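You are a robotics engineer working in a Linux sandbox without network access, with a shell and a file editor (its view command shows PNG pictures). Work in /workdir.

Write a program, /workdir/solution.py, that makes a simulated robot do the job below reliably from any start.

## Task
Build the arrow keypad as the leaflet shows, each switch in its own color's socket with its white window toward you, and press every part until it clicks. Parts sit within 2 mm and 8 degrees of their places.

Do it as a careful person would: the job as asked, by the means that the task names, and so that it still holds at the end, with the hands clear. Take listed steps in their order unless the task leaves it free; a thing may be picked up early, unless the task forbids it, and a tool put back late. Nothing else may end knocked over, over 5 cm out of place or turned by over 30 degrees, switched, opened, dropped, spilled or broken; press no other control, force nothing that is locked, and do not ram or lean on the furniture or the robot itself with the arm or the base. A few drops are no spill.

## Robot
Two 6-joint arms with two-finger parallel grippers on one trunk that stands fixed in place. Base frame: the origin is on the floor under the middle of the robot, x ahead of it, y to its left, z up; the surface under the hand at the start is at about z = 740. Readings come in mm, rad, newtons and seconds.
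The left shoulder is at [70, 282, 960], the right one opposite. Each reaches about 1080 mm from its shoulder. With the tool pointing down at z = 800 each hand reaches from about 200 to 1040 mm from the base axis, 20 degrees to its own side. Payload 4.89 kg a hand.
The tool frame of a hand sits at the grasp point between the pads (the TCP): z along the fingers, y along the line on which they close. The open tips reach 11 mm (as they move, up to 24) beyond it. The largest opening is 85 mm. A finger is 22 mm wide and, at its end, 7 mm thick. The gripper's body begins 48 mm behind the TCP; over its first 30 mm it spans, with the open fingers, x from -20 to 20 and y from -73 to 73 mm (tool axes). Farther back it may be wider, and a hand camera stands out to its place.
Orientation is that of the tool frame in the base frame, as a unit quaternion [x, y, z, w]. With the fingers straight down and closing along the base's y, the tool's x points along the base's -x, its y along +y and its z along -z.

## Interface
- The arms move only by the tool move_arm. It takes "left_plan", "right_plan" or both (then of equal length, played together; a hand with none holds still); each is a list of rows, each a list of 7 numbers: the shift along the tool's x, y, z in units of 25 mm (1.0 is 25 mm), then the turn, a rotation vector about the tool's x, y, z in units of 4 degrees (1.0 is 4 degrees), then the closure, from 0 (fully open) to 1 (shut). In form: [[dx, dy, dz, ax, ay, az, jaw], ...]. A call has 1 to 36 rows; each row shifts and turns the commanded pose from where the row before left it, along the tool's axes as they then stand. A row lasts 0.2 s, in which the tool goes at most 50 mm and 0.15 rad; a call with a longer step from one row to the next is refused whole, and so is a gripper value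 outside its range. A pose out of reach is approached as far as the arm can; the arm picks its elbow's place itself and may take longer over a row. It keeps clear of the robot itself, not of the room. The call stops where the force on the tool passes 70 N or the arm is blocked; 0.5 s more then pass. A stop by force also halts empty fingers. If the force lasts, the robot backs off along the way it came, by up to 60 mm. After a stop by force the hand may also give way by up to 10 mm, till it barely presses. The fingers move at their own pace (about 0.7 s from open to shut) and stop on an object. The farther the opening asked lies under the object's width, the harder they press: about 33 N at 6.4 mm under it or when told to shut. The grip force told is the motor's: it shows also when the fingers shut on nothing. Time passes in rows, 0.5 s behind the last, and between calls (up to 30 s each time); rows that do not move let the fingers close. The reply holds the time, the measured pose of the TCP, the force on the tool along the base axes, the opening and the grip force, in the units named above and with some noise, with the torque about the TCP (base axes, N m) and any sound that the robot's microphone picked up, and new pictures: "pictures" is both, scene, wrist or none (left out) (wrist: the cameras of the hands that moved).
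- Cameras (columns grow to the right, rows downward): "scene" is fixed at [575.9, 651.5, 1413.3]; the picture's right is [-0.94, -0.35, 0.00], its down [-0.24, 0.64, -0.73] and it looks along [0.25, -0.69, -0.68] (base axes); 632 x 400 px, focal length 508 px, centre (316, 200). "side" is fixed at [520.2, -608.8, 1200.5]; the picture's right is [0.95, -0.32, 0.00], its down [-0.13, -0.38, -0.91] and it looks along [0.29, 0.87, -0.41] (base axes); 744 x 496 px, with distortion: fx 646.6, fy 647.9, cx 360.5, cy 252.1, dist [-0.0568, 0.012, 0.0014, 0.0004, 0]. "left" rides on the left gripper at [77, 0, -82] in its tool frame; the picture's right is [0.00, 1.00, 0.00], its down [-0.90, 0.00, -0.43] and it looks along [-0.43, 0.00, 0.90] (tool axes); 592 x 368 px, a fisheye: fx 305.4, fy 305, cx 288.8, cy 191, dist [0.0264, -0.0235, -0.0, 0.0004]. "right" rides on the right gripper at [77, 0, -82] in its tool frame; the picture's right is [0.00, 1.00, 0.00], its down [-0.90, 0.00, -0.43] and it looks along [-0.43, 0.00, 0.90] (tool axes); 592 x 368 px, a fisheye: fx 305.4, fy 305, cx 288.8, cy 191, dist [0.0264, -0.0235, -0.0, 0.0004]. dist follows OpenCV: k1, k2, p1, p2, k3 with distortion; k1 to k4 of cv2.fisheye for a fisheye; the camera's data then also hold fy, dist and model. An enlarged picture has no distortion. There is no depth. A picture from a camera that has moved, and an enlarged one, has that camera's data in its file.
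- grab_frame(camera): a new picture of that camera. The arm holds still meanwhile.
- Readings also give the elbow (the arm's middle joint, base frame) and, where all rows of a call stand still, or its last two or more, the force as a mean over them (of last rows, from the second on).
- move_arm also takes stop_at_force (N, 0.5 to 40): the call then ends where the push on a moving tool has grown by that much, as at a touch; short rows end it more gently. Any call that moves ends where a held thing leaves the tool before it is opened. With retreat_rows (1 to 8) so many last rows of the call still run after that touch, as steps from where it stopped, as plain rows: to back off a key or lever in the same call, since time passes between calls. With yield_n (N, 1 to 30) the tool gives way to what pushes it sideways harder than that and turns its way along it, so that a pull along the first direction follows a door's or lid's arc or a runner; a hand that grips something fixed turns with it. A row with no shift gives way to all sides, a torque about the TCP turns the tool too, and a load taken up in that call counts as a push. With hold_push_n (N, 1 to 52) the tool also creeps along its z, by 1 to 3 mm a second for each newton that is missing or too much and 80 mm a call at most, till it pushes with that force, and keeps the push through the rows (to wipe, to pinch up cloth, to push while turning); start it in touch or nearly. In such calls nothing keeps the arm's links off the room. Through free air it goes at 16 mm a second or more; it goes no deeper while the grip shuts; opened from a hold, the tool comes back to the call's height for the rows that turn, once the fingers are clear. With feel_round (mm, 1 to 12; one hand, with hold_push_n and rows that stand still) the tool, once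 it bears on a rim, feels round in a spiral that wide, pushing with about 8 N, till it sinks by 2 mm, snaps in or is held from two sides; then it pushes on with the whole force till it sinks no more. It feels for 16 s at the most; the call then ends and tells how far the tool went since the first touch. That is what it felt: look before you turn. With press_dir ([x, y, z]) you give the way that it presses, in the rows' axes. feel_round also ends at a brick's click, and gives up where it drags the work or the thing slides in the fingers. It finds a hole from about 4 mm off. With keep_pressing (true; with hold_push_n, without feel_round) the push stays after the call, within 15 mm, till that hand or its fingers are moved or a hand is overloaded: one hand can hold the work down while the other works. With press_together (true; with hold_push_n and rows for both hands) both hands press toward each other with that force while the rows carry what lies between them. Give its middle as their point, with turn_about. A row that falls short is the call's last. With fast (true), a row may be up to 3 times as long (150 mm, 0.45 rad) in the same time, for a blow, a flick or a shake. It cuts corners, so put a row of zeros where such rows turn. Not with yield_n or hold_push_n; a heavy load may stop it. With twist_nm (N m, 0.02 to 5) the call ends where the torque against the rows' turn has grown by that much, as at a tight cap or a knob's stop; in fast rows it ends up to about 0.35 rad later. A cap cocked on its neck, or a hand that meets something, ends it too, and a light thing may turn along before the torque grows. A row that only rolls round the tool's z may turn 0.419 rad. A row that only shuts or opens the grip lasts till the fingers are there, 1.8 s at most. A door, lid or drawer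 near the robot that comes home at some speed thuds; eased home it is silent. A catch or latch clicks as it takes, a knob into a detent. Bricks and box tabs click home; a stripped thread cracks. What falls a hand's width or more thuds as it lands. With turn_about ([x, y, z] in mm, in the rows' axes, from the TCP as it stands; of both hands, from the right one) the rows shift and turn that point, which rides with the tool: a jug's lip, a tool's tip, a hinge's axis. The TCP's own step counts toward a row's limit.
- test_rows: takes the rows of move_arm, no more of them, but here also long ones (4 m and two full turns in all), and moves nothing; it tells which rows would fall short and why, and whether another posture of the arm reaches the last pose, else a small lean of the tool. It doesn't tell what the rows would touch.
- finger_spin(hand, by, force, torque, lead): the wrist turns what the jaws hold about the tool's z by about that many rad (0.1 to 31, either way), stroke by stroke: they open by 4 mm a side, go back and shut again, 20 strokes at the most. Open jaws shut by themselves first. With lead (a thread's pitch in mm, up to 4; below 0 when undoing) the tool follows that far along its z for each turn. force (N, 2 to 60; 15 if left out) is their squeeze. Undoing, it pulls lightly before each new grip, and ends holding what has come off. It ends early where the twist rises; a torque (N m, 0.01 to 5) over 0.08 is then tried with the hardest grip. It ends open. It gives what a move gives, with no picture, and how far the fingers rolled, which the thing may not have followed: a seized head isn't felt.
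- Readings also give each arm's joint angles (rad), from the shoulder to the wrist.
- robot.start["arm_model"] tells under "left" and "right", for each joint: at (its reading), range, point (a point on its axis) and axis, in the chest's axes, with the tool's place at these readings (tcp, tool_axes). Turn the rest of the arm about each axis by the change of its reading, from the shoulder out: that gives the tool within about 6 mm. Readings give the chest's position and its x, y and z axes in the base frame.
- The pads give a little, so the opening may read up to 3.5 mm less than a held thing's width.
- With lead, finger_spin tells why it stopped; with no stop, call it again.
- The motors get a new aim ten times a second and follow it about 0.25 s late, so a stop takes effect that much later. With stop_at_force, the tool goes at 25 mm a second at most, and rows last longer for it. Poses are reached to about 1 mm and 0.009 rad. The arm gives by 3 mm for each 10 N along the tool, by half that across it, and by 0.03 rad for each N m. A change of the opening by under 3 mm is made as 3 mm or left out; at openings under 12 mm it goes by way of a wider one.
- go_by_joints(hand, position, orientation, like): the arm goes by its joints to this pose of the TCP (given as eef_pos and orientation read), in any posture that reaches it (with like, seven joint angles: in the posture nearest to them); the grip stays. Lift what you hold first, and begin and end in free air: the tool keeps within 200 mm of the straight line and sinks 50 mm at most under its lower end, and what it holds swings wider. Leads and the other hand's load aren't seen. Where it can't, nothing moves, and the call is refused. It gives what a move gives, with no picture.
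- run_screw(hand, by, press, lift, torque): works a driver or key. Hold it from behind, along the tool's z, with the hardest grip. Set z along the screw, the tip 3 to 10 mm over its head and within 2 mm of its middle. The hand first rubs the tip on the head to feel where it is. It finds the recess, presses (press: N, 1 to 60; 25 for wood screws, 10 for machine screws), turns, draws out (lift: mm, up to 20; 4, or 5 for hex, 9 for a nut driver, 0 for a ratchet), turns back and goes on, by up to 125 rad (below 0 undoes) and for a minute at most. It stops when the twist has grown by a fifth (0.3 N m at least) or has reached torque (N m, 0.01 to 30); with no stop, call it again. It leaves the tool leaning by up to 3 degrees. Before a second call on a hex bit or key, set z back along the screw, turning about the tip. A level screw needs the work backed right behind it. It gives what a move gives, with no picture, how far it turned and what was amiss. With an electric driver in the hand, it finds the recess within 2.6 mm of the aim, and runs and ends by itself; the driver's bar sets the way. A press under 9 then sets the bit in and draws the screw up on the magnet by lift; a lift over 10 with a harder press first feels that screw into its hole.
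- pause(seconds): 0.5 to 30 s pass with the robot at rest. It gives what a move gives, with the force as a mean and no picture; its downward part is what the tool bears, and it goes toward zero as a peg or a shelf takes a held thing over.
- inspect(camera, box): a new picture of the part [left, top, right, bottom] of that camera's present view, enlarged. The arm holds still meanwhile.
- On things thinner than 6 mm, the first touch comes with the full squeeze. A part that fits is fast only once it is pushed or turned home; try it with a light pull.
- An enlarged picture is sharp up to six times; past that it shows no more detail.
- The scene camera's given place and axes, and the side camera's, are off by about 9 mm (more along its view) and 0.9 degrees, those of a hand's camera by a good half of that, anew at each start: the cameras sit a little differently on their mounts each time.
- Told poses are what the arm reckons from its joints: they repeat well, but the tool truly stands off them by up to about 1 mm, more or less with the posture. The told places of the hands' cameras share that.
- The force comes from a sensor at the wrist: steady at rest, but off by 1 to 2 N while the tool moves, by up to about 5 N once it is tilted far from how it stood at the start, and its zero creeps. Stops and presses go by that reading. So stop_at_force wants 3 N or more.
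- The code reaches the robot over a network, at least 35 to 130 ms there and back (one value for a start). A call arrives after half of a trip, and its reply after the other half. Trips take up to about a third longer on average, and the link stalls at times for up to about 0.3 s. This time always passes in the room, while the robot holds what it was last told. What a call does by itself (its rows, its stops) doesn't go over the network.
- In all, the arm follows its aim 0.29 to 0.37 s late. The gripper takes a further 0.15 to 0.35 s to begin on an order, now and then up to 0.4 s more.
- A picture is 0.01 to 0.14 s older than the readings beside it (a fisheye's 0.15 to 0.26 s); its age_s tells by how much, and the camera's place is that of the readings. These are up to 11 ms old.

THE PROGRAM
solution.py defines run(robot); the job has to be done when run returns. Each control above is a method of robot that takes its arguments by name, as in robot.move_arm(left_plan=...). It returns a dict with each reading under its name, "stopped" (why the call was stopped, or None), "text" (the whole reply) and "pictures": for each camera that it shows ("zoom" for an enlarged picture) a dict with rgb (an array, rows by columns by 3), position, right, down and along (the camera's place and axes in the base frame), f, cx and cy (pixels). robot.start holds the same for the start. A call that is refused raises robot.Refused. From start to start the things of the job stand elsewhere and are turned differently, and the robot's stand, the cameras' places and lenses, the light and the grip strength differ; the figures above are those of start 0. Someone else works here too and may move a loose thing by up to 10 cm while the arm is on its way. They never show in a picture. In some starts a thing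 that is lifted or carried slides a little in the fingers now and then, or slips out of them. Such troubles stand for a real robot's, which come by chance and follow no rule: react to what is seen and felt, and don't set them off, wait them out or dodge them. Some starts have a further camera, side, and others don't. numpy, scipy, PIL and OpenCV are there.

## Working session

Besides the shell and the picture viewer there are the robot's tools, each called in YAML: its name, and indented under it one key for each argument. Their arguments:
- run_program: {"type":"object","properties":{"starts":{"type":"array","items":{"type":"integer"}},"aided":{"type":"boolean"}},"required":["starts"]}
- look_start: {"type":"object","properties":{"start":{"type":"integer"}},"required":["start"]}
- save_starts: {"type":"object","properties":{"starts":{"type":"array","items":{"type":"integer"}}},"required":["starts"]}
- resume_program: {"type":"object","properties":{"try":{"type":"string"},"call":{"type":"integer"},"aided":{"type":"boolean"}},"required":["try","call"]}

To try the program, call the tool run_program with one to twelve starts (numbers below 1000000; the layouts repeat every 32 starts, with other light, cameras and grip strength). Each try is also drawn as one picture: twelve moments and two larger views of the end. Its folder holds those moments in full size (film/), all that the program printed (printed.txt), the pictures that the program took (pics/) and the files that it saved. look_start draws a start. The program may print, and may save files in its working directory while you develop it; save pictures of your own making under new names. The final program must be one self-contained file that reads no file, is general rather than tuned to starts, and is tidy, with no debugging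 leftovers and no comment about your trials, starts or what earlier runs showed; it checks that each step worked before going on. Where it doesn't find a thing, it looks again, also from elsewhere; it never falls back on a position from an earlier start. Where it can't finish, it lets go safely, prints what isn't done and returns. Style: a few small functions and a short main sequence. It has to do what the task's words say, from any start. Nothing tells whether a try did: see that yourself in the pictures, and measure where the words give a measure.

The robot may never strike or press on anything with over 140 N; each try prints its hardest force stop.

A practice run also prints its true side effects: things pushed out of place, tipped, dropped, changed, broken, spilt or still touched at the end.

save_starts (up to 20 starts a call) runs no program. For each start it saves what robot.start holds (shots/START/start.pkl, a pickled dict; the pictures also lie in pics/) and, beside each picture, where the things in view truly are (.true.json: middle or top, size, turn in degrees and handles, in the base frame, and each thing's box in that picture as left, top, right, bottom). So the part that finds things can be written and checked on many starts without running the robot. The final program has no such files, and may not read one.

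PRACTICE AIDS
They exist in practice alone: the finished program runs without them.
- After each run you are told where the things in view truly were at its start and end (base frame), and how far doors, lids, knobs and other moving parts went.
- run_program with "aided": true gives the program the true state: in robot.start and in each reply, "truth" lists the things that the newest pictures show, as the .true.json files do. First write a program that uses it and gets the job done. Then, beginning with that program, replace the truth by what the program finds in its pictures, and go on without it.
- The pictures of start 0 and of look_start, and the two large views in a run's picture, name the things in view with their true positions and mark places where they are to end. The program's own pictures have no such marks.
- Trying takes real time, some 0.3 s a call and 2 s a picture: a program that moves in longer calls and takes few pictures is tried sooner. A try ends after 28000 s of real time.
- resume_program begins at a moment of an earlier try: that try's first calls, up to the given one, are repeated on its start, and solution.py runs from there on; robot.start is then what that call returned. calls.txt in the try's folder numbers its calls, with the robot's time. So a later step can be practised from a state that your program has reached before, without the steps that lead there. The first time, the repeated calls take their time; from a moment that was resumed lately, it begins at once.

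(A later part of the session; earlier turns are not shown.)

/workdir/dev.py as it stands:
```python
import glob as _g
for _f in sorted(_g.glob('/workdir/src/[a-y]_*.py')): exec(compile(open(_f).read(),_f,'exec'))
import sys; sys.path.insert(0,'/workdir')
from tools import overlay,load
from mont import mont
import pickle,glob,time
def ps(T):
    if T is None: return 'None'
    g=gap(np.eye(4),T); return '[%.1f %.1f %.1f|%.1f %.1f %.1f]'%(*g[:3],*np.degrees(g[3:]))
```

run_program:
  starts: [112,113,114,115,116,117,118,119,120,121,122,123]

```text
start 112: the program ran to its end; ended at 1084 s after 434 calls; force stops 0; side effects: none; picture: runs/025_start112/film.png
truly, at the start (base frame, mm): keypad case middle [805.0, -70.0, 766.0], turned -90.0 degrees; purple controller module middle [911.0, -249.0, 757.0], turned -146.0 degrees; display module middle [669.0, 35.0, 749.0], turned -107.0 degrees; blue key switch middle [796.0, 97.0, 759.0], turned -47.0 degrees; red key switch middle [710.0, -111.0, 759.0], turned 172.0 degrees; yellow key switch middle [654.0, 144.0, 749.0], turned 3.0 degrees; green key switch middle [882.0, -33.0, 759.0], turned -128.0 degrees; blue keycap middle [805.0, 164.0, 746.0], turned 69.0 degrees; red keycap middle [748.0, -216.0, 756.0], turned -89.0 degrees; yellow keycap middle [792.0, 208.0, 746.0], turned 1.0 degrees; green keycap middle [874.0, 179.0, 746.0], turned 71.0 degrees; knurled knob middle [908.0, -83.0, 758.0], turned -163.0 degrees; knurled knob middle [576.0, -124.0, 748.0], turned 128.0 degrees; blue usb lead middle [740.0, 290.0, 743.0]; green audio lead middle [740.0, 420.0, 743.0]; blue usb plug middle [842.0, 322.0, 745.0], turned -90.0 degrees
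truly, at the end (base frame, mm): keypad case middle [806.0, -70.0, 766.0], turned -90.0 degrees; purple controller module middle [807.0, -10.0, 779.0], turned -90.0 degrees; display module middle [837.0, -68.0, 779.0], turned -90.0 degrees; blue key switch middle [776.0, -82.0, 771.0], turned -90.0 degrees; red key switch middle [798.0, -82.0, 771.0], turned -90.0 degrees; yellow key switch middle [776.0, -60.0, 771.0], turned -90.0 degrees; green key switch middle [776.0, -104.0, 771.0], turned -90.0 degrees; blue keycap middle [776.0, -82.0, 783.0], turned -90.0 degrees; red keycap middle [798.0, -82.0, 783.0], turned -90.0 degrees; yellow keycap middle [776.0, -60.0, 783.0], turned -90.0 degrees; green keycap middle [776.0, -104.0, 783.0], turned -90.0 degrees; knurled knob middle [834.0, -134.0, 781.0], turned -163.0 degrees; knurled knob middle [794.0, -134.0, 781.0], turned 98.0 degrees
The keypad is built.

start 113: the program ran to its end; ended at 840 s after 360 calls; force stops 0; side effects: none; picture: runs/025_start113/film.png
truly, at the start (base frame, mm): keypad case middle [679.0, 22.0, 766.0], turned -92.0 degrees; purple controller module middle [804.0, -60.0, 757.0], turned -99.0 degrees; display module middle [577.0, 63.0, 751.0], turned -24.0 degrees; blue key switch middle [766.0, 119.0, 759.0], turned 65.0 degrees; red key switch middle [573.0, 289.0, 748.0], turned -1.0 degrees; yellow key switch middle [463.0, 2.0, 749.0], turned 138.0 degrees; green key switch middle [707.0, 190.0, 759.0], turned 123.0 degrees; blue keycap middle [611.0, 185.0, 756.0], turned 163.0 degrees; red keycap middle [553.0, 198.0, 746.0], turned 63.0 degrees; yellow keycap middle [525.0, 60.0, 746.0], turned -15.0 degrees; green keycap middle [821.0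, 5.0, 756.0], turned 177.0 degrees; knurled knob middle [570.0, -5.0, 748.0], turned 8.0 degrees; knurled knob middle [743.0, -98.0, 758.0], turned 180.0 degrees; blue serial card middle [633.0, -192.0, 781.0], turned 180.0 degrees; red processor card middle [665.0, -192.0, 781.0], turned 180.0 degrees; white video card middle [697.0, -192.0, 781.0], turned 180.0 degrees
truly, at the end (base frame, mm): keypad case middle [680.0, 21.0, 766.0], turned -92.0 degrees; purple controller module middle [682.0, 81.0, 779.0], turned -92.0 degrees; display module middle [711.0, 22.0, 779.0], turned -92.0 degrees; blue key switch middle [649.0, 10.0, 771.0], turned -92.0 degrees; red key switch middle [671.0, 10.0, 771.0], turned -92.0 degrees; yellow key switch middle [650.0, 32.0, 771.0], turned -92.0 degrees; green key switch middle [649.0, -12.0, 771.0], turned -92.0 degrees; blue keycap middle [649.0, 10.0, 783.0], turned -92.0 degrees; red keycap middle [671.0, 10.0, 783.0], turned -92.0 degrees; yellow keycap middle [650.0, 32.0, 783.0], turned -92.0 degrees; green keycap middle [649.0, -12.0, 783.0], turned -92.0 degrees; knurled knob middle [705.0, -44.0, 781.0], turned 7.0 degrees; knurled knob middle [666.0, -42.0, 781.0], turned -122.0 degrees; blue serial card middle [633.0, -192.0, 781.0], turned 180.0 degrees; red processor card middle [665.0, -192.0, 781.0], turned 180.0 degrees; blue usb lead middle [640.0, 440.0, 743.0]
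The keypad is built.

start 114: the program ran to its end; ended at 900 s after 378 calls; force stops 0; side effects: none; picture: runs/025_start114/film.png
truly, at the start (base frame, mm): keypad case middle [755.0, -20.0, 766.0], turned -90.0 degrees; purple controller module middle [864.0, -142.0, 757.0], turned 88.0 degrees; display module middle [661.0, -80.0, 756.0], turned -45.0 degrees; blue key switch middle [709.0, -185.0, 759.0], turned 39.0 degrees; red key switch middle [592.0, -168.0, 749.0], turned -28.0 degrees; yellow key switch middle [845.0, 35.0, 759.0], turned 72.0 degrees; green key switch middle [774.0, 251.0, 749.0], turned -158.0 degrees; blue keycap middle [811.0, 264.0, 746.0], turned -160.0 degrees; red keycap middle [714.0, 244.0, 746.0], turned -74.0 degrees; yellow keycap middle [655.0, 164.0, 756.0], turned -25.0 degrees; green keycap middle [585.0, 61.0, 746.0], turned 150.0 degrees; knurled knob middle [626.0, -4.0, 750.0], turned 89.0 degrees; knurled knob middle [860.0, -16.0, 758.0], turned 32.0 degrees; blue serial card middle [683.0, -292.0, 781.0], turned 180.0 degrees; blue usb lead middle [690.0, 340.0, 743.0]; red processor card middle [715.0, -292.0, 781.0], turned 180.0 degrees
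truly, at the end (base frame, mm): keypad case middle [756.0, -20.0, 766.0], turned -90.0 degrees; purple controller module middle [756.0, 40.0, 779.0], turned -90.0 degrees; display module middle [787.0, -18.0, 779.0], turned -90.0 degrees; blue key switch middle [726.0, -32.0, 771.0], turned -90.0 degrees; red key switch middle [748.0, -32.0, 771.0], turned -90.0 degrees; yellow key switch middle [726.0, -10.0, 771.0], turned -90.0 degrees; green key switch middle [726.0, -54.0, 771.0], turned -90.0 degrees; blue keycap middle [726.0, -32.0, 783.0], turned -90.0 degrees; red keycap middle [748.0, -32.0, 783.0], turned -90.0 degrees; yellow keycap middle [726.0, -10.0, 783.0], turned -89.0 degrees; green keycap middle [726.0, -54.0, 783.0], turned -91.0 degrees; knurled knob middle [744.0, -84.0, 781.0], turned -15.0 degrees; knurled knob middle [784.0, -84.0, 781.0], turned 3.0 degrees; blue serial card middle [683.0, -292.0, 781.0], turned 180.0 degrees; red processor card middle [715.0, -292.0, 781.0], turned 180.0 degrees; blue usb lead middle [690.0, 340.0, 743.0]
The keypad is built.

start 115: the program ran to its end; ended at 1084 s after 435 calls; force stops 0; side effects: none; picture: runs/025_start115/film.png
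truly, at the start (base frame, mm): keypad case middle [649.0, -87.0, 765.0], turned -17.0 degrees; purple controller module middle [853.0, -182.0, 757.0], turned -5.0 degrees; display module middle [832.0, 13.0, 756.0], turned -78.0 degrees; blue key switch middle [653.0, 121.0, 759.0], turned -58.0 degrees; red key switch middle [782.0, 29.0, 759.0], turned -10.0 degrees; yellow key switch middle [778.0, 118.0, 759.0], turned -180.0 degrees; green key switch middle [758.0, 206.0, 749.0], turned 105.0 degrees; blue keycap middle [777.0, -11.0, 756.0], turned -162.0 degrees; red keycap middle [795.0, -131.0, 756.0], turned -102.0 degrees; yellow keycap middle [591.0, 71.0, 746.0], turned 57.0 degrees; green keycap middle [596.0, 156.0, 746.0], turned -41.0 degrees; knurled knob middle [845.0, 86.0, 758.0], turned 62.0 degrees; knurled knob middle [812.0, -83.0, 758.0], turned -6.0 degrees; blue usb lead middle [690.0, 290.0, 743.0]; green audio lead middle [690.0, 420.0, 743.0]; blue serial card middle [683.0, -342.0, 781.0], turned 180.0 degrees
truly, at the end (base frame, mm): keypad case middle [527.0, -89.0, 756.0], turned -91.0 degrees; purple controller module middle [528.0, -29.0, 769.0], turned -91.0 degrees; display module middle [558.0, -87.0, 769.0], turned -91.0 degrees; blue key switch middle [497.0, -101.0, 761.0], turned -91.0 degrees; red key switch middle [519.0, -101.0, 761.0], turned -91.0 degrees; yellow key switch middle [497.0, -79.0, 761.0], turned -91.0 degrees; green key switch middle [497.0, -123.0, 761.0], turned -91.0 degrees; blue keycap middle [497.0, -101.0, 773.0], turned -91.0 degrees; red keycap middle [519.0, -101.0, 773.0], turned -91.0 degrees; yellow keycap middle [497.0, -79.0, 773.0], turned -91.0 degrees; green keycap middle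 [497.0, -123.0, 773.0], turned -90.0 degrees; knurled knob middle [554.0, -153.0, 771.0], turned 61.0 degrees; knurled knob middle [514.0, -153.0, 771.0], turned 23.0 degrees; blue serial card middle [683.0, -342.0, 781.0], turned 180.0 degrees; red processor card middle [715.0, -342.0, 781.0], turned 180.0 degrees; blue usb lead middle [690.0, 290.0, 743.0]
The keypad is built.

start 116: the program ran to its end; ended at 1068 s after 449 calls; force stops 0; side effects: none; picture: runs/025_start116/film.png
truly, at the start (base frame, mm): keypad case middle [855.0, -20.0, 766.0], turned -90.0 degrees; purple controller module middle [973.0, -7.0, 757.0], turned 24.0 degrees; display module middle [678.0, -55.0, 746.0], turned -8.0 degrees; blue key switch middle [756.0, 138.0, 759.0], turned 169.0 degrees; red key switch middle [968.0, 197.0, 759.0], turned 161.0 degrees; yellow key switch middle [853.0, 156.0, 759.0], turned 140.0 degrees; green key switch middle [765.0, -142.0, 759.0], turned 102.0 degrees; blue keycap middle [740.0, -99.0, 756.0], turned 141.0 degrees; red keycap middle [707.0, 59.0, 746.0], turned 37.0 degrees; yellow keycap middle [873.0, 234.0, 746.0], turned -125.0 degrees; green keycap middle [775.0, 255.0, 746.0], turned -31.0 degrees; knurled knob middle [618.0, -161.0, 748.0], turned -120.0 degrees; knurled knob middle [784.0, -224.0, 758.0], turned 115.0 degrees; blue serial card middle [783.0, -292.0, 781.0], turned 180.0 degrees; red processor card middle [815.0, -292.0, 781.0], turned 180.0 degrees; blue usb lead middle [790.0, 340.0, 743.0]
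truly, at the end (base frame, mm): keypad case middle [581.0, 108.0, 756.0], turned -90.0 degrees; purple controller module middle [582.0, 168.0, 769.0], turned -90.0 degrees; display module middle [612.0, 110.0, 769.0], turned -90.0 degrees; blue key switch middle [551.0, 96.0, 761.0], turned -90.0 degrees; red key switch middle [573.0, 96.0, 761.0], turned -90.0 degrees; yellow key switch middle [551.0, 118.0, 761.0], turned -90.0 degrees; green key switch middle [551.0, 74.0, 761.0], turned -90.0 degrees; blue keycap middle [551.0, 96.0, 773.0], turned -90.0 degrees; red keycap middle [573.0, 96.0, 773.0], turned -90.0 degrees; yellow keycap middle [551.0, 118.0, 773.0], turned -90.0 degrees; green keycap middle [551.0, 74.0, 773.0], turned -90.0 degrees; knurled knob middle [569.0, 44.0, 771.0], turned -121.0 degrees; knurled knob middle [609.0, 44.0, 771.0], turned 24.0 degrees
The keypad is built.

start 117: the program ran to its end; ended at 1317 s after 546 calls; force stops 0; side effects: none; picture: runs/025_start117/film.png
truly, at the start (base frame, mm): keypad case middle [664.0, 6.0, 765.0], turned 164.0 degrees; purple controller module middle [772.0, -190.0, 757.0], turned 22.0 degrees; display module middle [797.0, -50.0, 756.0], turned 64.0 degrees; blue key switch middle [607.0, 218.0, 749.0], turned -8.0 degrees; red key switch middle [762.0, 133.0, 759.0], turned -81.0 degrees; yellow key switch middle [862.0, 33.0, 759.0], turned 61.0 degrees; green key switch middle [752.0, 179.0, 759.0], turned -169.0 degrees; blue keycap middle [804.0, 241.0, 746.0], turned 88.0 degrees; red keycap middle [716.0, -155.0, 756.0], turned 38.0 degrees; yellow keycap middle [868.0, -108.0, 756.0], turned -170.0 degrees; green keycap middle [610.0, 274.0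, 746.0], turned 144.0 degrees; knurled knob middle [888.0, -225.0, 750.0], turned -84.0 degrees; knurled knob middle [663.0, -184.0, 758.0], turned -49.0 degrees; red processor card middle [715.0, -292.0, 781.0], turned 180.0 degrees; white video card middle [747.0, -292.0, 781.0], turned 180.0 degrees; blue serial card middle [683.0, -292.0, 781.0], turned 180.0 degrees
truly, at the end (base frame, mm): keypad case middle [532.0, 6.0, 756.0], turned -90.0 degrees; purple controller module middle [533.0, 66.0, 769.0], turned -90.0 degrees; display module middle [563.0, 8.0, 769.0], turned -90.0 degrees; blue key switch middle [502.0, -6.0, 761.0], turned -90.0 degrees; red key switch middle [524.0, -6.0, 761.0], turned -90.0 degrees; yellow key switch middle [502.0, 16.0, 761.0], turned -90.0 degrees; green key switch middle [502.0, -28.0, 761.0], turned -90.0 degrees; blue keycap middle [502.0, -6.0, 773.0], turned -91.0 degrees; red keycap middle [524.0, -6.0, 773.0], turned -90.0 degrees; yellow keycap middle [502.0, 16.0, 773.0], turned -90.0 degrees; green keycap middle [502.0, -28.0, 773.0], turned -90.0 degrees; knurled knob middle [560.0, -58.0, 771.0], turned -16.0 degrees; knurled knob middle [520.0, -58.0, 771.0], turned -49.0 degrees; blue serial card middle [683.0, -292.0, 781.0], turned 180.0 degrees; red processor card middle [715.0, -292.0, 781.0], turned 180.0 degrees; blue usb lead middle [690.0, 340.0, 743.0]
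The keypad is built.

start 118: the program ran to its end; ended at 1922 s after 781 calls; force stops 0; side effects: none; picture: runs/025_start118/film.png
truly, at the start (base frame, mm): keypad case middle [644.0, 63.0, 762.0], turned 88.0 degrees; purple controller module middle [774.0, 189.0, 757.0], turned -85.0 degrees; display module middle [896.0, 109.0, 756.0], turned 75.0 degrees; blue key switch middle [737.0, 100.0, 759.0], turned -48.0 degrees; red key switch middle [799.0, 228.0, 759.0], turned -51.0 degrees; yellow key switch middle [707.0, 308.0, 759.0], turned -138.0 degrees; green key switch middle [928.0, 258.0, 749.0], turned -10.0 degrees; blue keycap middle [875.0, 267.0, 756.0], turned 14.0 degrees; red keycap middle [698.0, 214.0, 756.0], turned 80.0 degrees; yellow keycap middle [884.0, 49.0, 756.0], turned 25.0 degrees; green keycap middle [789.0, 299.0, 756.0], turned -177.0 degrees; knurled knob middle [692.0, -111.0, 758.0], turned -137.0 degrees; knurled knob middle [882.0, -93.0, 758.0], turned -111.0 degrees; blue usb lead middle [740.0, 440.0, 743.0]; blue serial card middle [733.0, -192.0, 781.0], turned 180.0 degrees; blue usb plug middle [842.0, 408.0, 745.0], turned -90.0 degrees
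truly, at the end (base frame, mm): keypad case middle [570.0, 72.0, 756.0], turned -90.0 degrees; purple controller module middle [776.0, 189.0, 757.0], turned -80.0 degrees; display module middle [601.0, 74.0, 768.0], turned -90.0 degrees; blue key switch middle [540.0, 61.0, 761.0], turned -90.0 degrees; red key switch middle [562.0, 60.0, 761.0], turned -90.0 degrees; yellow key switch middle [540.0, 83.0, 761.0], turned -90.0 degrees; green key switch middle [540.0, 39.0, 761.0], turned -90.0 degrees; blue keycap middle [540.0, 61.0, 773.0], turned -90.0 degrees; red keycap middle [570.0, 89.0, 766.0], turned 13.0 degrees; yellow keycap middle [540.0, 83.0, 773.0], turned -90.0 degrees; green keycap middle [540.0, 39.0, 773.0], turned -90.0 degrees; knurled knob middle [558.0, 9.0, 771.0], turned -107.0 degrees; knurled knob middle [598.0, 8.0, 771.0], turned -171.0 degrees
The controller is not mounted: it didn't go home.
The red keycap is not mounted: it was not found.
Not done: controller, red keycap

start 119: the program ran to its end; ended at 1142 s after 490 calls; force stops 0; side effects: none; picture: runs/025_start119/film.png
truly, at the start (base frame, mm): keypad case middle [791.0, 10.0, 766.0], turned 177.0 degrees; purple controller module middle [795.0, -149.0, 757.0], turned 110.0 degrees; display module middle [722.0, -149.0, 756.0], turned 66.0 degrees; blue key switch middle [682.0, -19.0, 759.0], turned 177.0 degrees; red key switch middle [849.0, 187.0, 759.0], turned 53.0 degrees; yellow key switch middle [664.0, -128.0, 759.0], turned -75.0 degrees; green key switch middle [594.0, 122.0, 749.0], turned -16.0 degrees; blue keycap middle [869.0, -82.0, 756.0], turned 88.0 degrees; red keycap middle [821.0, 261.0, 746.0], turned 2.0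 degrees; yellow keycap middle [775.0, -70.0, 756.0], turned -1.0 degrees; green keycap middle [740.0, 204.0, 753.0], turned -138.0 degrees; knurled knob middle [851.0, -158.0, 758.0], turned -135.0 degrees; knurled knob middle [658.0, -54.0, 758.0], turned -19.0 degrees; blue serial card middle [683.0, -292.0, 781.0], turned 180.0 degrees; red processor card middle [715.0, -292.0, 781.0], turned 180.0 degrees; white video card middle [747.0, -292.0, 781.0], turned 180.0 degrees
truly, at the end (base frame, mm): keypad case middle [534.0, -30.0, 756.0], turned -90.0 degrees; purple controller module middle [535.0, 30.0, 769.0], turned -90.0 degrees; display module middle [565.0, -28.0, 769.0], turned -90.0 degrees; blue key switch middle [504.0, -42.0, 761.0], turned -90.0 degrees; red key switch middle [526.0, -42.0, 761.0], turned -90.0 degrees; yellow key switch middle [504.0, -20.0, 761.0], turned -90.0 degrees; green key switch middle [504.0, -64.0, 761.0], turned -90.0 degrees; blue keycap middle [504.0, -42.0, 773.0], turned -91.0 degrees; red keycap middle [526.0, -42.0, 773.0], turned -90.0 degrees; yellow keycap middle [504.0, -20.0, 773.0], turned -88.0 degrees; green keycap middle [504.0, -64.0, 773.0], turned -90.0 degrees; knurled knob middle [522.0, -94.0, 771.0], turned -135.0 degrees; knurled knob middle [562.0, -94.0, 771.0], turned 13.0 degrees; blue serial card middle [683.0, -292.0, 781.0], turned 180.0 degrees; red processor card middle [715.0, -292.0, 781.0], turned 180.0 degrees; blue usb lead middle [690.0, 340.0, 743.0]
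The keypad is built.

start 120: the program ran to its end; ended at 924 s after 384 calls; force stops 0; side effects: none; picture: runs/025_start120/film.png
truly, at the start (base frame, mm): keypad case middle [755.0, 80.0, 766.0], turned -90.0 degrees; purple controller module middle [839.0, -49.0, 757.0], turned 73.0 degrees; display module middle [656.0, -20.0, 756.0], turned -81.0 degrees; blue key switch middle [773.0, -102.0, 759.0], turned -99.0 degrees; red key switch middle [738.0, 338.0, 749.0], turned -65.0 degrees; yellow key switch middle [727.0, -129.0, 759.0], turned -9.0 degrees; green key switch middle [564.0, 153.0, 749.0], turned -115.0 degrees; blue keycap middle [871.0, 218.0, 756.0], turned 135.0 degrees; red keycap middle [570.0, 333.0, 746.0], turned 11.0 degrees; yellow keycap middle [663.0, 340.0, 746.0], turned -111.0 degrees; green keycap middle [655.0, 188.0, 756.0], turned 169.0 degrees; knurled knob middle [869.0, 64.0, 758.0], turned 176.0 degrees; knurled knob middle [660.0, 53.0, 758.0], turned -47.0 degrees; blue serial card middle [683.0, -192.0, 781.0], turned 180.0 degrees; blue usb lead middle [690.0, 440.0, 743.0]; red processor card middle [715.0, -192.0, 781.0], turned 180.0 degrees
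truly, at the end (base frame, mm): keypad case middle [756.0, 79.0, 766.0], turned -90.0 degrees; purple controller module middle [757.0, 139.0, 779.0], turned -90.0 degrees; display module middle [787.0, 82.0, 779.0], turned -90.0 degrees; blue key switch middle [726.0, 67.0, 771.0], turned -89.0 degrees; red key switch middle [748.0, 67.0, 771.0], turned -90.0 degrees; yellow key switch middle [726.0, 89.0, 771.0], turned -89.0 degrees; green key switch middle [726.0, 45.0, 771.0], turned -90.0 degrees; blue keycap middle [726.0, 67.0, 783.0], turned -90.0 degrees; red keycap middle [748.0, 67.0, 783.0], turned -90.0 degrees; yellow keycap middle [726.0, 89.0, 783.0], turned -90.0 degrees; green keycap middle [726.0, 45.0, 783.0], turned -90.0 degrees; knurled knob middle [784.0, 16.0, 781.0], turned -154.0 degrees; knurled knob middle [744.0, 15.0, 781.0], turned -17.0 degrees; blue serial card middle [683.0, -192.0, 781.0], turned 180.0 degrees; red processor card middle [715.0, -192.0, 781.0], turned 180.0 degrees
The keypad is built.

start 121: the program ran to its end; ended at 1171 s after 470 calls; force stops 0; side effects: none; picture: runs/025_start121/film.png
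truly, at the start (base frame, mm): keypad case middle [805.0, 30.0, 766.0], turned -90.0 degrees; purple controller module middle [870.0, 158.0, 757.0], turned 32.0 degrees; display module middle [627.0, 61.0, 746.0], turned -28.0 degrees; blue key switch middle [681.0, 291.0, 749.0], turned -142.0 degrees; red key switch middle [896.0, 244.0, 759.0], turned 116.0 degrees; yellow key switch middle [619.0, 191.0, 749.0], turned 42.0 degrees; green key switch middle [728.0, 33.0, 759.0], turned -13.0 degrees; blue keycap middle [921.0, -77.0, 756.0], turned -23.0 degrees; red keycap middle [703.0, 239.0, 756.0], turned -124.0 degrees; yellow keycap middle [886.0, 86.0, 756.0], turned -49.0 degrees; green keycap middle [654.0, -91.0, 746.0], turned -174.0 degrees; knurled knob middle [898.0, -128.0, 758.0], turned 114.0 degrees; knurled knob middle [687.0, 14.0, 758.0], turned -152.0 degrees; blue serial card middle [733.0, -242.0, 781.0], turned 180.0 degrees; red processor card middle [765.0, -242.0, 781.0], turned 180.0 degrees; white video card middle [797.0, -242.0, 781.0], turned 180.0 degrees
truly, at the end (base frame, mm): keypad case middle [806.0, 30.0, 766.0], turned -90.0 degrees; purple controller module middle [807.0, 90.0, 779.0], turned -90.0 degrees; display module middle [837.0, 32.0, 779.0], turned -90.0 degrees; blue key switch middle [776.0, 18.0, 771.0], turned -90.0 degrees; red key switch middle [798.0, 18.0, 771.0], turned -90.0 degrees; yellow key switch middle [776.0, 40.0, 771.0], turned -90.0 degrees; green key switch middle [776.0, -4.0, 771.0], turned -90.0 degrees; blue keycap middle [776.0, 18.0, 783.0], turned -90.0 degrees; red keycap middle [798.0, 18.0, 783.0], turned -90.0 degrees; yellow keycap middle [776.0, 40.0, 783.0], turned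 -90.0 degrees; green keycap middle [776.0, -4.0, 783.0], turned -90.0 degrees; knurled knob middle [794.0, -34.0, 781.0], turned 114.0 degrees; knurled knob middle [834.0, -34.0, 781.0], turned 179.0 degrees
The keypad is built.

start 122: the program ran to its end; ended at 1116 s after 465 calls; force stops 0; side effects: none; picture: runs/025_start122/film.png
truly, at the start (base frame, mm): keypad case middle [808.0, -96.0, 766.0], turned 89.0 degrees; purple controller module middle [807.0, -211.0, 757.0], turned -90.0 degrees; display module middle [915.0, -41.0, 751.0], turned -164.0 degrees; blue key switch middle [891.0, 4.0, 759.0], turned -48.0 degrees; red key switch middle [718.0, -186.0, 759.0], turned -173.0 degrees; yellow key switch middle [912.0, -137.0, 759.0], turned -124.0 degrees; green key switch middle [802.0, 181.0, 749.0], turned -38.0 degrees; blue keycap middle [657.0, 137.0, 746.0], turned -169.0 degrees; red keycap middle [911.0, 82.0, 756.0], turned -32.0 degrees; yellow keycap middle [876.0, 200.0, 746.0], turned -50.0 degrees; green keycap middle [690.0, 8.0, 756.0], turned -99.0 degrees; knurled knob middle [696.0, -77.0, 758.0], turned 151.0 degrees; knurled knob middle [709.0, -267.0, 758.0], turned 151.0 degrees; blue serial card middle [733.0, -342.0, 781.0], turned 180.0 degrees; red processor card middle [765.0, -342.0, 781.0], turned 180.0 degrees; white video card middle [797.0, -342.0, 781.0], turned 180.0 degrees
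truly, at the end (base frame, mm): keypad case middle [581.0, -127.0, 756.0], turned -90.0 degrees; purple controller module middle [582.0, -67.0, 769.0], turned -90.0 degrees; display module middle [613.0, -125.0, 769.0], turned -90.0 degrees; blue key switch middle [551.0, -139.0, 761.0], turned -90.0 degrees; red key switch middle [573.0, -139.0, 761.0], turned -90.0 degrees; yellow key switch middle [551.0, -117.0, 761.0], turned -90.0 degrees; green key switch middle [551.0, -161.0, 761.0], turned -90.0 degrees; blue keycap middle [551.0, -139.0, 773.0], turned -90.0 degrees; red keycap middle [573.0, -139.0, 773.0], turned -90.0 degrees; yellow keycap middle [551.0, -117.0, 773.0], turned -90.0 degrees; green keycap middle [551.0, -161.0, 773.0], turned -91.0 degrees; knurled knob middle [609.0, -191.0, 771.0], turned -179.0 degrees; knurled knob middle [569.0, -191.0, 771.0], turned -149.0 degrees
The keypad is built.

start 123: the program ran to its end; ended at 1172 s after 489 calls; force stops 0; side effects: none; picture: runs/025_start123/film.png
truly, at the start (base frame, mm): keypad case middle [735.0, -72.0, 766.0], turned -172.0 degrees; purple controller module middle [736.0, -197.0, 757.0], turned -90.0 degrees; display module middle [799.0, -206.0, 756.0], turned -165.0 degrees; blue key switch middle [691.0, -249.0, 759.0], turned 90.0 degrees; red key switch middle [606.0, -213.0, 759.0], turned 11.0 degrees; yellow key switch middle [624.0, 167.0, 748.0], turned 95.0 degrees; green key switch middle [724.0, 130.0, 759.0], turned 57.0 degrees; blue keycap middle [595.0, -115.0, 756.0], turned 126.0 degrees; red keycap middle [776.0, 208.0, 746.0], turned 112.0 degrees; yellow keycap middle [839.0, -161.0, 746.0], turned 5.0 degrees; green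 keycap middle [527.0, -120.0, 746.0], turned -21.0 degrees; knurled knob middle [623.0, -264.0, 758.0], turned -93.0 degrees; knurled knob middle [676.0, -201.0, 758.0], turned 50.0 degrees; blue usb lead middle [640.0, 290.0, 743.0]; blue usb plug middle [742.0, 258.0, 745.0], turned -90.0 degrees; blue usb plug middle [742.0, 322.0, 745.0], turned -90.0 degrees
truly, at the end (base frame, mm): keypad case middle [479.0, 102.0, 756.0], turned -90.0 degrees; purple controller module middle [480.0, 162.0, 769.0], turned -90.0 degrees; display module middle [510.0, 104.0, 769.0], turned -90.0 degrees; blue key switch middle [449.0, 90.0, 761.0], turned -91.0 degrees; red key switch middle [471.0, 90.0, 761.0], turned -90.0 degrees; yellow key switch middle [449.0, 112.0, 761.0], turned -89.0 degrees; green key switch middle [449.0, 68.0, 761.0], turned -90.0 degrees; blue keycap middle [449.0, 90.0, 773.0], turned -90.0 degrees; red keycap middle [471.0, 90.0, 773.0], turned -90.0 degrees; yellow keycap middle [449.0, 112.0, 773.0], turned -91.0 degrees; green keycap middle [449.0, 68.0, 773.0], turned -90.0 degrees; knurled knob middle [507.0, 38.0, 771.0], turned 176.0 degrees; knurled knob middle [467.0, 38.0, 771.0], turned 47.0 degrees; blue serial card middle [633.0, -342.0, 781.0], turned 180.0 degrees; red processor card middle [665.0, -342.0, 781.0], turned 180.0 degrees; blue usb lead middle [640.0, 290.0, 743.0]
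The keypad is built.
```

View /workdir/runs/025_start118/film.png

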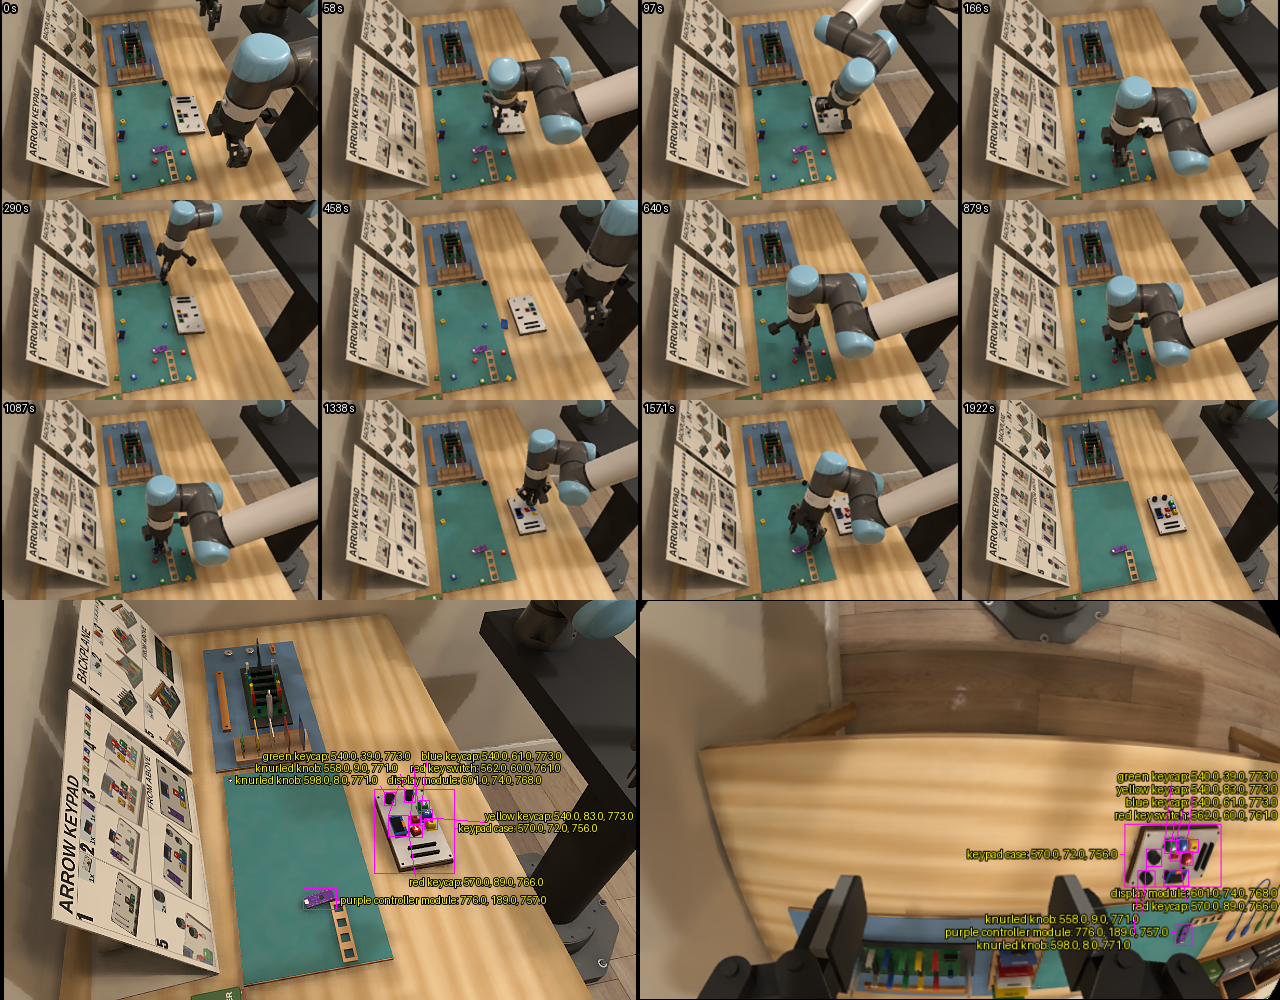

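```bash
cd /workdir; for d in runs/025_start*; do case $d in *118) ;; *) rm -rf $d/pics;; esac; done; ls runs/025_start118/pics | grep png | wc -l; ls runs/025_start118/pics | grep png | tr '\n' ' ' | cut -c1-3000; echo; cat mont.py; cat trace.py; cat devsol.py
```

```text
236
000_left.png 000_right.png 000_scene.png 000_side.png 004_left.png 008_right.png 010_right.png 013_right.png 017_left.png 020_left.png 023_zoom.png 026_zoom.png 030_zoom.png 033_zoom.png 043_zoom.png 046_zoom.png 049_zoom.png 053_zoom.png 062_right.png 064_right.png 068_left.png 070_left.png 073_zoom.png 075_zoom.png 078_zoom.png 080_zoom.png 083_zoom.png 085_zoom.png 087_zoom.png 090_zoom.png 092_zoom.png 094_zoom.png 097_zoom.png 099_zoom.png 101_zoom.png 104_zoom.png 106_zoom.png 109_zoom.png 111_zoom.png 113_zoom.png 116_zoom.png 118_zoom.png 120_zoom.png 123_zoom.png 125_zoom.png 127_zoom.png 130_zoom.png 132_zoom.png 136_zoom.png 138_zoom.png 140_zoom.png 143_zoom.png 146_zoom.png 160_zoom.png 162_zoom.png 165_zoom.png 172_left.png 175_left.png 177_left.png 179_left.png 181_zoom.png 184_zoom.png 186_left.png 188_left.png 190_left.png 192_left.png 195_zoom.png 199_zoom.png 201_zoom.png 203_left.png 206_left.png 208_left.png 210_left.png 212_zoom.png 219_zoom.png 226_zoom.png 229_zoom.png 231_zoom.png 238_left.png 240_left.png 243_left.png 245_left.png 247_zoom.png 249_zoom.png 253_zoom.png 259_zoom.png 269_zoom.png 272_zoom.png 279_zoom.png 281_zoom.png 284_zoom.png 291_zoom.png 293_zoom.png 295_zoom.png 303_zoom.png 305_zoom.png 308_zoom.png 315_zoom.png 318_zoom.png 320_zoom.png 327_zoom.png 329_zoom.png 332_zoom.png 340_zoom.png 342_zoom.png 344_zoom.png 351_zoom.png 354_zoom.png 356_zoom.png 363_zoom.png 365_zoom.png 367_zoom.png 375_zoom.png 377_zoom.png 380_zoom.png 387_zoom.png 389_zoom.png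 391_zoom.png 399_zoom.png 401_zoom.png 404_zoom.png 411_zoom.png 414_zoom.png 416_zoom.png 423_zoom.png 425_zoom.png 428_zoom.png 436_zoom.png 438_zoom.png 440_zoom.png 447_zoom.png 449_zoom.png 451_zoom.png 458_zoom.png 461_zoom.png 463_zoom.png 470_zoom.png 472_zoom.png 474_zoom.png 481_zoom.png 483_zoom.png 485_zoom.png 493_zoom.png 495_zoom.png 498_zoom.png 506_zoom.png 513_zoom.png 525_zoom.png 527_zoom.png 533_zoom.png 546_zoom.png 548_zoom.png 554_zoom.png 566_zoom.png 568_left.png 570_left.png 572_left.png 575_left.png 577_zoom.png 583_zoom.png 590_zoom.png 592_zoom.png 594_zoom.png 600_zoom.png 602_zoom.png 615_zoom.png 617_zoom.png 623_zoom.png 632_zoom.png 634_zoom.png 642_left.png 644_left.png 646_left.png 648_left.png 650_zoom.png 652_zoom.png 654_zoom.png 656_zoom.png 658_zoom.png 660_zoom.png 662_left.png 664_left.png 667_right.png 669_right.png 673_zoom.png 675_zoom.png 677_zoom.png 679_zoom.png 682_zoom.png 684_zoom.png 687_right.png 690_left.png 692_left.png 694_left.png 696_zoom.png 698_zoom.png 701_zoom.png 703_zoom.png 705_zoom.png 707_zoom.png 709_zoom.png 711_zoom.png 713_zoom.png 715_zoom.png 718_zoom.png 720_zoom.png 722_zoom.png 724_zoom.png 726_zoom.png 728_zoom.png 731_zoom.png 733_zoom.png 737_zoom.png 739_zoom.png 741_zoom.png 744_zoom.png 747_zoom.png 749_zoom.png 752_zoom.png 754_zoom.png 757_zoom.png 759_zoom.png 761_zoom.png 763_zoom.png 766_zoom.png 772_zoom.png 784_zoom.png 786_zoom.png 792_zoom.png 801_zoom.png 

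import sys,cv2,numpy as np
def mont(files,cols,size=None,rot=False,label=False):
    ims=[cv2.imread(f) if isinstance(f,str) else f for f in files]
    if rot: ims=[np.ascontiguousarray(i[::-1,::-1]) for i in ims]
    if size: ims=[cv2.resize(i,(size,int(i.shape[0]*size/i.shape[1])),interpolation=cv2.INTER_AREA if size<i.shape[1] else cv2.INTER_CUBIC) for i in ims]
    h=max(i.shape[0] for i in ims); w=max(i.shape[1] for i in ims)
    out=np.zeros((h*((len(ims)+cols-1)//cols),w*cols,3),np.uint8)
    for k,i in enumerate(ims):
        i=i.copy()
        if label and isinstance(files[k],str): cv2.putText(i,files[k].split('/')[-1][:-4],(3,14),0,.5,(255,0,255),1)
        out[k//cols*h:k//cols*h+i.shape[0],k%cols*w:k%cols*w+i.shape[1]]=i
    return out
if __name__=='__main__':
    out,cols,size,fl=sys.argv[1:5]
    cv2.imwrite(out,mont(sys.argv[5:],int(cols),int(size),'r' in fl,'l' in fl))
# development only: logs what the program does into log.txt and keeps its views
import sys,time,pickle,traceback,functools,os
_t0=time.time(); _log=open('log.txt','w'); _n=[0]; _depth=[0]; _B=[None]
def LOG(*a): print('%4d'%(time.time()-_t0),' '*_depth[0]+' '.join(str(x) for x in a),file=_log,flush=True)
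def _caller(skip=('play','move','grip','w','_caller','<genexpr>','<listcomp>','push','best_of','lift_over')):
    f=sys._getframe(2)
    while f.f_code.co_name in skip: f=f.f_back
    return f.f_code.co_name
def _keep(tag,views,items,extra=None):
    _n[0]+=1; name='k%03d_%s'%(_n[0],tag.replace(' ','_'))
    cv2.imwrite(name+'.jpg',mont([cv2.resize(overlay(globals(),v,items),(480,480*v.rgb.shape[0]//v.rgb.shape[1])) for v in views],len(views)))
    D=[]
    for v in views:
        l=dict(v.lens); l['rgb']=cv2.imencode('.png',l['rgb'])[1]
        D.append((l,v.tool,v.camera,[(m.pieces,T) for m,T in v.blockers]))
    pickle.dump((D,[(m.pieces,T) for m,T in items],extra),open(name+'.pkl','wb')); return name[:4]
def _wrap(owner,name,after=None,before=None):
    f=owner[name] if isinstance(owner,dict) else getattr(owner,name)
    def w(*a,**k):
        if before: LOG(name,before(*a,**k)); _depth[0]+=1
        try: r=f(*a,**k)
        finally:
            if before: _depth[0]-=1
        if after:
            s=after(r,*a,**k)
            if s is not None: LOG(name,'->',s)
        return r
    owner.__setitem__(name,w) if isinstance(owner,dict) else setattr(owner,name,w)
_G=globals()
def _play(r,h,poses,**k):
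    c=_caller(); R=h.reply; heard=[l for l in R['text'].split('\n') if 'heard' in l]
    if c in('travel','park') and r and not heard: return None
    if c in('let_go','pick','press','insert','set_down','touch','push_in') and r and not heard and list(k.values()) in([],[6],[8],[4]) and 'hold_push_n' not in k: return None
    b=_B[0]; ex=''
    if h.load and b.case.pose is not None and c=='push_in': ex='rel '+ps(inv(b.case.pose@h.load.seat)@h.pose@h.held)
    elif c=='press': ex='tip %s'%apply(inv(b.case.pose),apply(h.pose,(0,0,tip_of(0)))).round(1)
    else: ex='at %s miss %.1f'%(h.pose[:3,3].round(),apart(h.pose,poses[-1])[0])
    return '%s %s %s w%.1f F%s %s %s %s'%(c,h.side[0],list(k.values()),h.opening,np.round(R[h.side+'_wrist_force']).astype(int),ex,('STOP:'+re.sub(r'stopped in row|\(.*?hand\)','',R['stopped'])[:24]) if R['stopped'] else '',' '.join(heard)[:60])
_wrap(Hand,'play',_play)
def _ref(r,views,model,T,*a,**k):
    c=_caller()
    if c in('fitted','find_fixtures') or (c=='sight_load' and a[1]!=(1,2)): return None
    d=gap(T,r[0]); return '%s found %.2f d[%.1f %.1f %.1f|%.1f %.1f %.1f] %s'%(c,r[1],*d[:3],*np.degrees(d[3:]),_keep(c,views,[(model,r[0])],T))
_wrap(_G,'refine',_ref)
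def _rec(r,views,parts,place):
    (p,T),s=r; return '%s %.2f at %s tilt %.0f yaw %.0f of %d %s'%(p.name,s,apply(T,p.model.centre).round(),tilt_of(T),yaw_of(T),len(parts),_keep('rec '+p.name,views,[(p.model,T)],(place,[q.name for q in parts])))
_wrap(_G,'recognise',_rec)
_wrap(Bench,'__init__',lambda r,b,robot:_B.__setitem__(0,b))
_wrap(Bench,'survey',lambda r,b,a:'%d views %s'%(len(r),_keep('survey',r,[],(b.mat,b.leaflet,b.case.pose)) if r else ''))
_wrap(Bench,'spot_case',lambda r,b,v:ps(r))
_wrap(Bench,'lift_over',lambda r,b,h,g:None if r else 'FAILED %s %s'%(h.side,ps(g)))
_wrap(Bench,'measure_case',lambda r,b,h,*a:'%s %s %s mount %s'%(r,h.side,ps(b.case.pose),ps(h.mount)))
_wrap(Bench,'find_parts',lambda r,b,*a:'mat %s leaflet %s missing %s'%(ps(b.mat),ps(inv(b.mat)@b.leaflet),[p.name for p in b.parts if p.pose is None and not p.done]),lambda b,*a:a)
_wrap(Bench,'locate',None,lambda b,p:p.name)
_wrap(Bench,'touch',lambda r,b,h,s:'%s expected %.2f'%(r,s[2]))
class Watchdog(Exception): pass
def _dog(*a,**k):
    if time.time()-_t0>LIMIT: raise Watchdog('time')
_wrap(Hand,'picture',_dog)
_wrap(_G,'install',None,lambda b,p:'==== '+p.name)
_wrap(_G,'pick',lambda r,b,p,h,*a:'w%.1f'%h.opening+('' if r else ' FAILED'),lambda b,p,h,g,w,s:'%s %s w%.0f slack %d lean %.0f roll %.0f'%(p.name,h.side,w,s,angle((p.pose@g)[:3,2],-Z),h.roll(p.pose@g)))
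_wrap(Hand,'grip',lambda r,h,o:'closed w%.1f'%h.opening if o==0 else None)
_wrap(_G,'shove',None,lambda b,p:p.name)
_wrap(_G,'insert',lambda r,*a:None if r else 'FAILED')
_wrap(_G,'set_down',lambda r,*a:None if r else 'FAILED',lambda b,h,pl,w:'%s tilt %.0f lean %.0f'%(pl[:3,3].round(),tilt_of(pl),angle((pl@inv(h.held))[:3,2],-Z)))
_wrap(_G,'moving_grip',lambda r,b,p,*a:p.name+str(a)+(' none' if r is None else ' ok'))
_wrap(_G,'still_holds',lambda r,h,w:None if r else 'LOST w%.1f'%h.opening)
_held=[None]
_wrap(_G,'height_in_socket',lambda r,b,p:None if np.isinf(r) else '%.2f'%r)
def _sl(f):
    def w(h,v):
        a=h.held; r=f(h,v); d=ps(inv(shift(z=18))@h.held@inv(a)@shift(z=18))
        if max(apart(a,h.held))>1.5 or not r: LOG('held change',d,r)
        return r
    return w
sight_load=_sl(sight_load)
import hashlib,glob
def _key(robot): return hashlib.md5(np.round(np.r_[robot.start['left_eef_pos'],robot.start['right_eef_pos']],-1).tobytes()+np.round(robot.start['pictures']['scene']['position'],0).tobytes()).hexdigest()[:10]
_fc,_fp=Bench.find_case,Bench.find_parts
def _find_case(b,calibrate=False):
    if calibrate:
        b.key=_key(b.hands[0].robot); b.first=True; found=sorted(glob.glob('/workdir/runs/*/state_%s.pkl'%b.key))
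        if CACHE and found:
            S=pickle.load(open(found[-1],'rb')); b.mat,b.leaflet,b.case.pose=S['mat'],S['leaflet'],S['case']; b.first='cached'
            for h,m in zip(b.hands,S['mounts']): h.mount=m
            for p,T in zip(b.parts,S['parts']): p.pose=T
            return
    _fc(b,calibrate)
def _find_parts(b,*a):
    first,b.first=b.first,False
    if first!='cached': _fp(b,*a)
    if first is True:
        pickle.dump(dict(mat=b.mat,leaflet=b.leaflet,case=b.case.pose,mounts=[h.mount for h in b.hands],parts=[p.pose for p in b.parts]),open('state_%s.pkl'%b.key,'wb'))
Bench.find_case,Bench.find_parts=_find_case,_find_parts
_mount=install
def install(b,p):
    if ONLY is None or any(w in p.name for w in ONLY): _mount(b,p)
_run=run
def run(robot):
    try: _run(robot)
    except Watchdog: LOG('WATCHDOG'); print('watchdog')
    except Exception: LOG(traceback.format_exc()); print(traceback.format_exc()[-300:])
    LOG('END sim time',max(h.reply['time'] for h in _B[0].hands),'not done',[p.name for p in _B[0].parts if not p.done])
LIMIT, CACHE, ONLY = 2200, False, None
exec(open('/workdir/dev.py').read())
exec(open('/workdir/trace.py').read())
```

```bash
cd /workdir; P=runs/025_start118/pics; python3 mont.py v/a.png 4 330 l $P/{269,272,279,281,284,291,293,295,303,305,308,315}_zoom.png; python3 mont.py v/b.png 4 330 l $P/{615,617,623,632,634,650,652,654,656,658,660,673}_zoom.png; sed -n 255,300p runs/025_start118/calls.txt | tr '\n' ';'
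```

```text
255 673.2 s move_arm;256 675.2 s move_arm;257 677.7 s move_arm;258 677.8 s inspect;259 682.9 s move_arm;260 683.0 s inspect;261 691.9 s move_arm;262 694.5 s move_arm;263 694.6 s inspect;264 697.4 s move_arm;265 699.4 s move_arm;266 701.6 s move_arm;267 703.8 s move_arm;268 705.8 s move_arm;269 708.6 s move_arm;270 708.7 s inspect;271 713.6 s move_arm;272 713.7 s inspect;273 718.7 s move_arm;274 718.9 s inspect;275 721.7 s move_arm;276 723.7 s move_arm;277 725.7 s move_arm;278 727.7 s move_arm;279 729.7 s move_arm;280 732.1 s move_arm;281 732.3 s inspect;282 737.3 s move_arm;283 737.5 s inspect;284 746.3 s move_arm;285 748.9 s move_arm;286 749.0 s inspect;287 751.9 s move_arm;288 753.9 s move_arm;289 756.0 s move_arm;290 758.2 s move_arm;291 760.2 s move_arm;292 763.1 s move_arm;293 763.2 s inspect;294 768.1 s move_arm;295 768.2 s inspect;296 773.2 s move_arm;297 773.3 s inspect;298 776.2 s move_arm;299 778.4 s move_arm;300 780.4 s move_arm;
```

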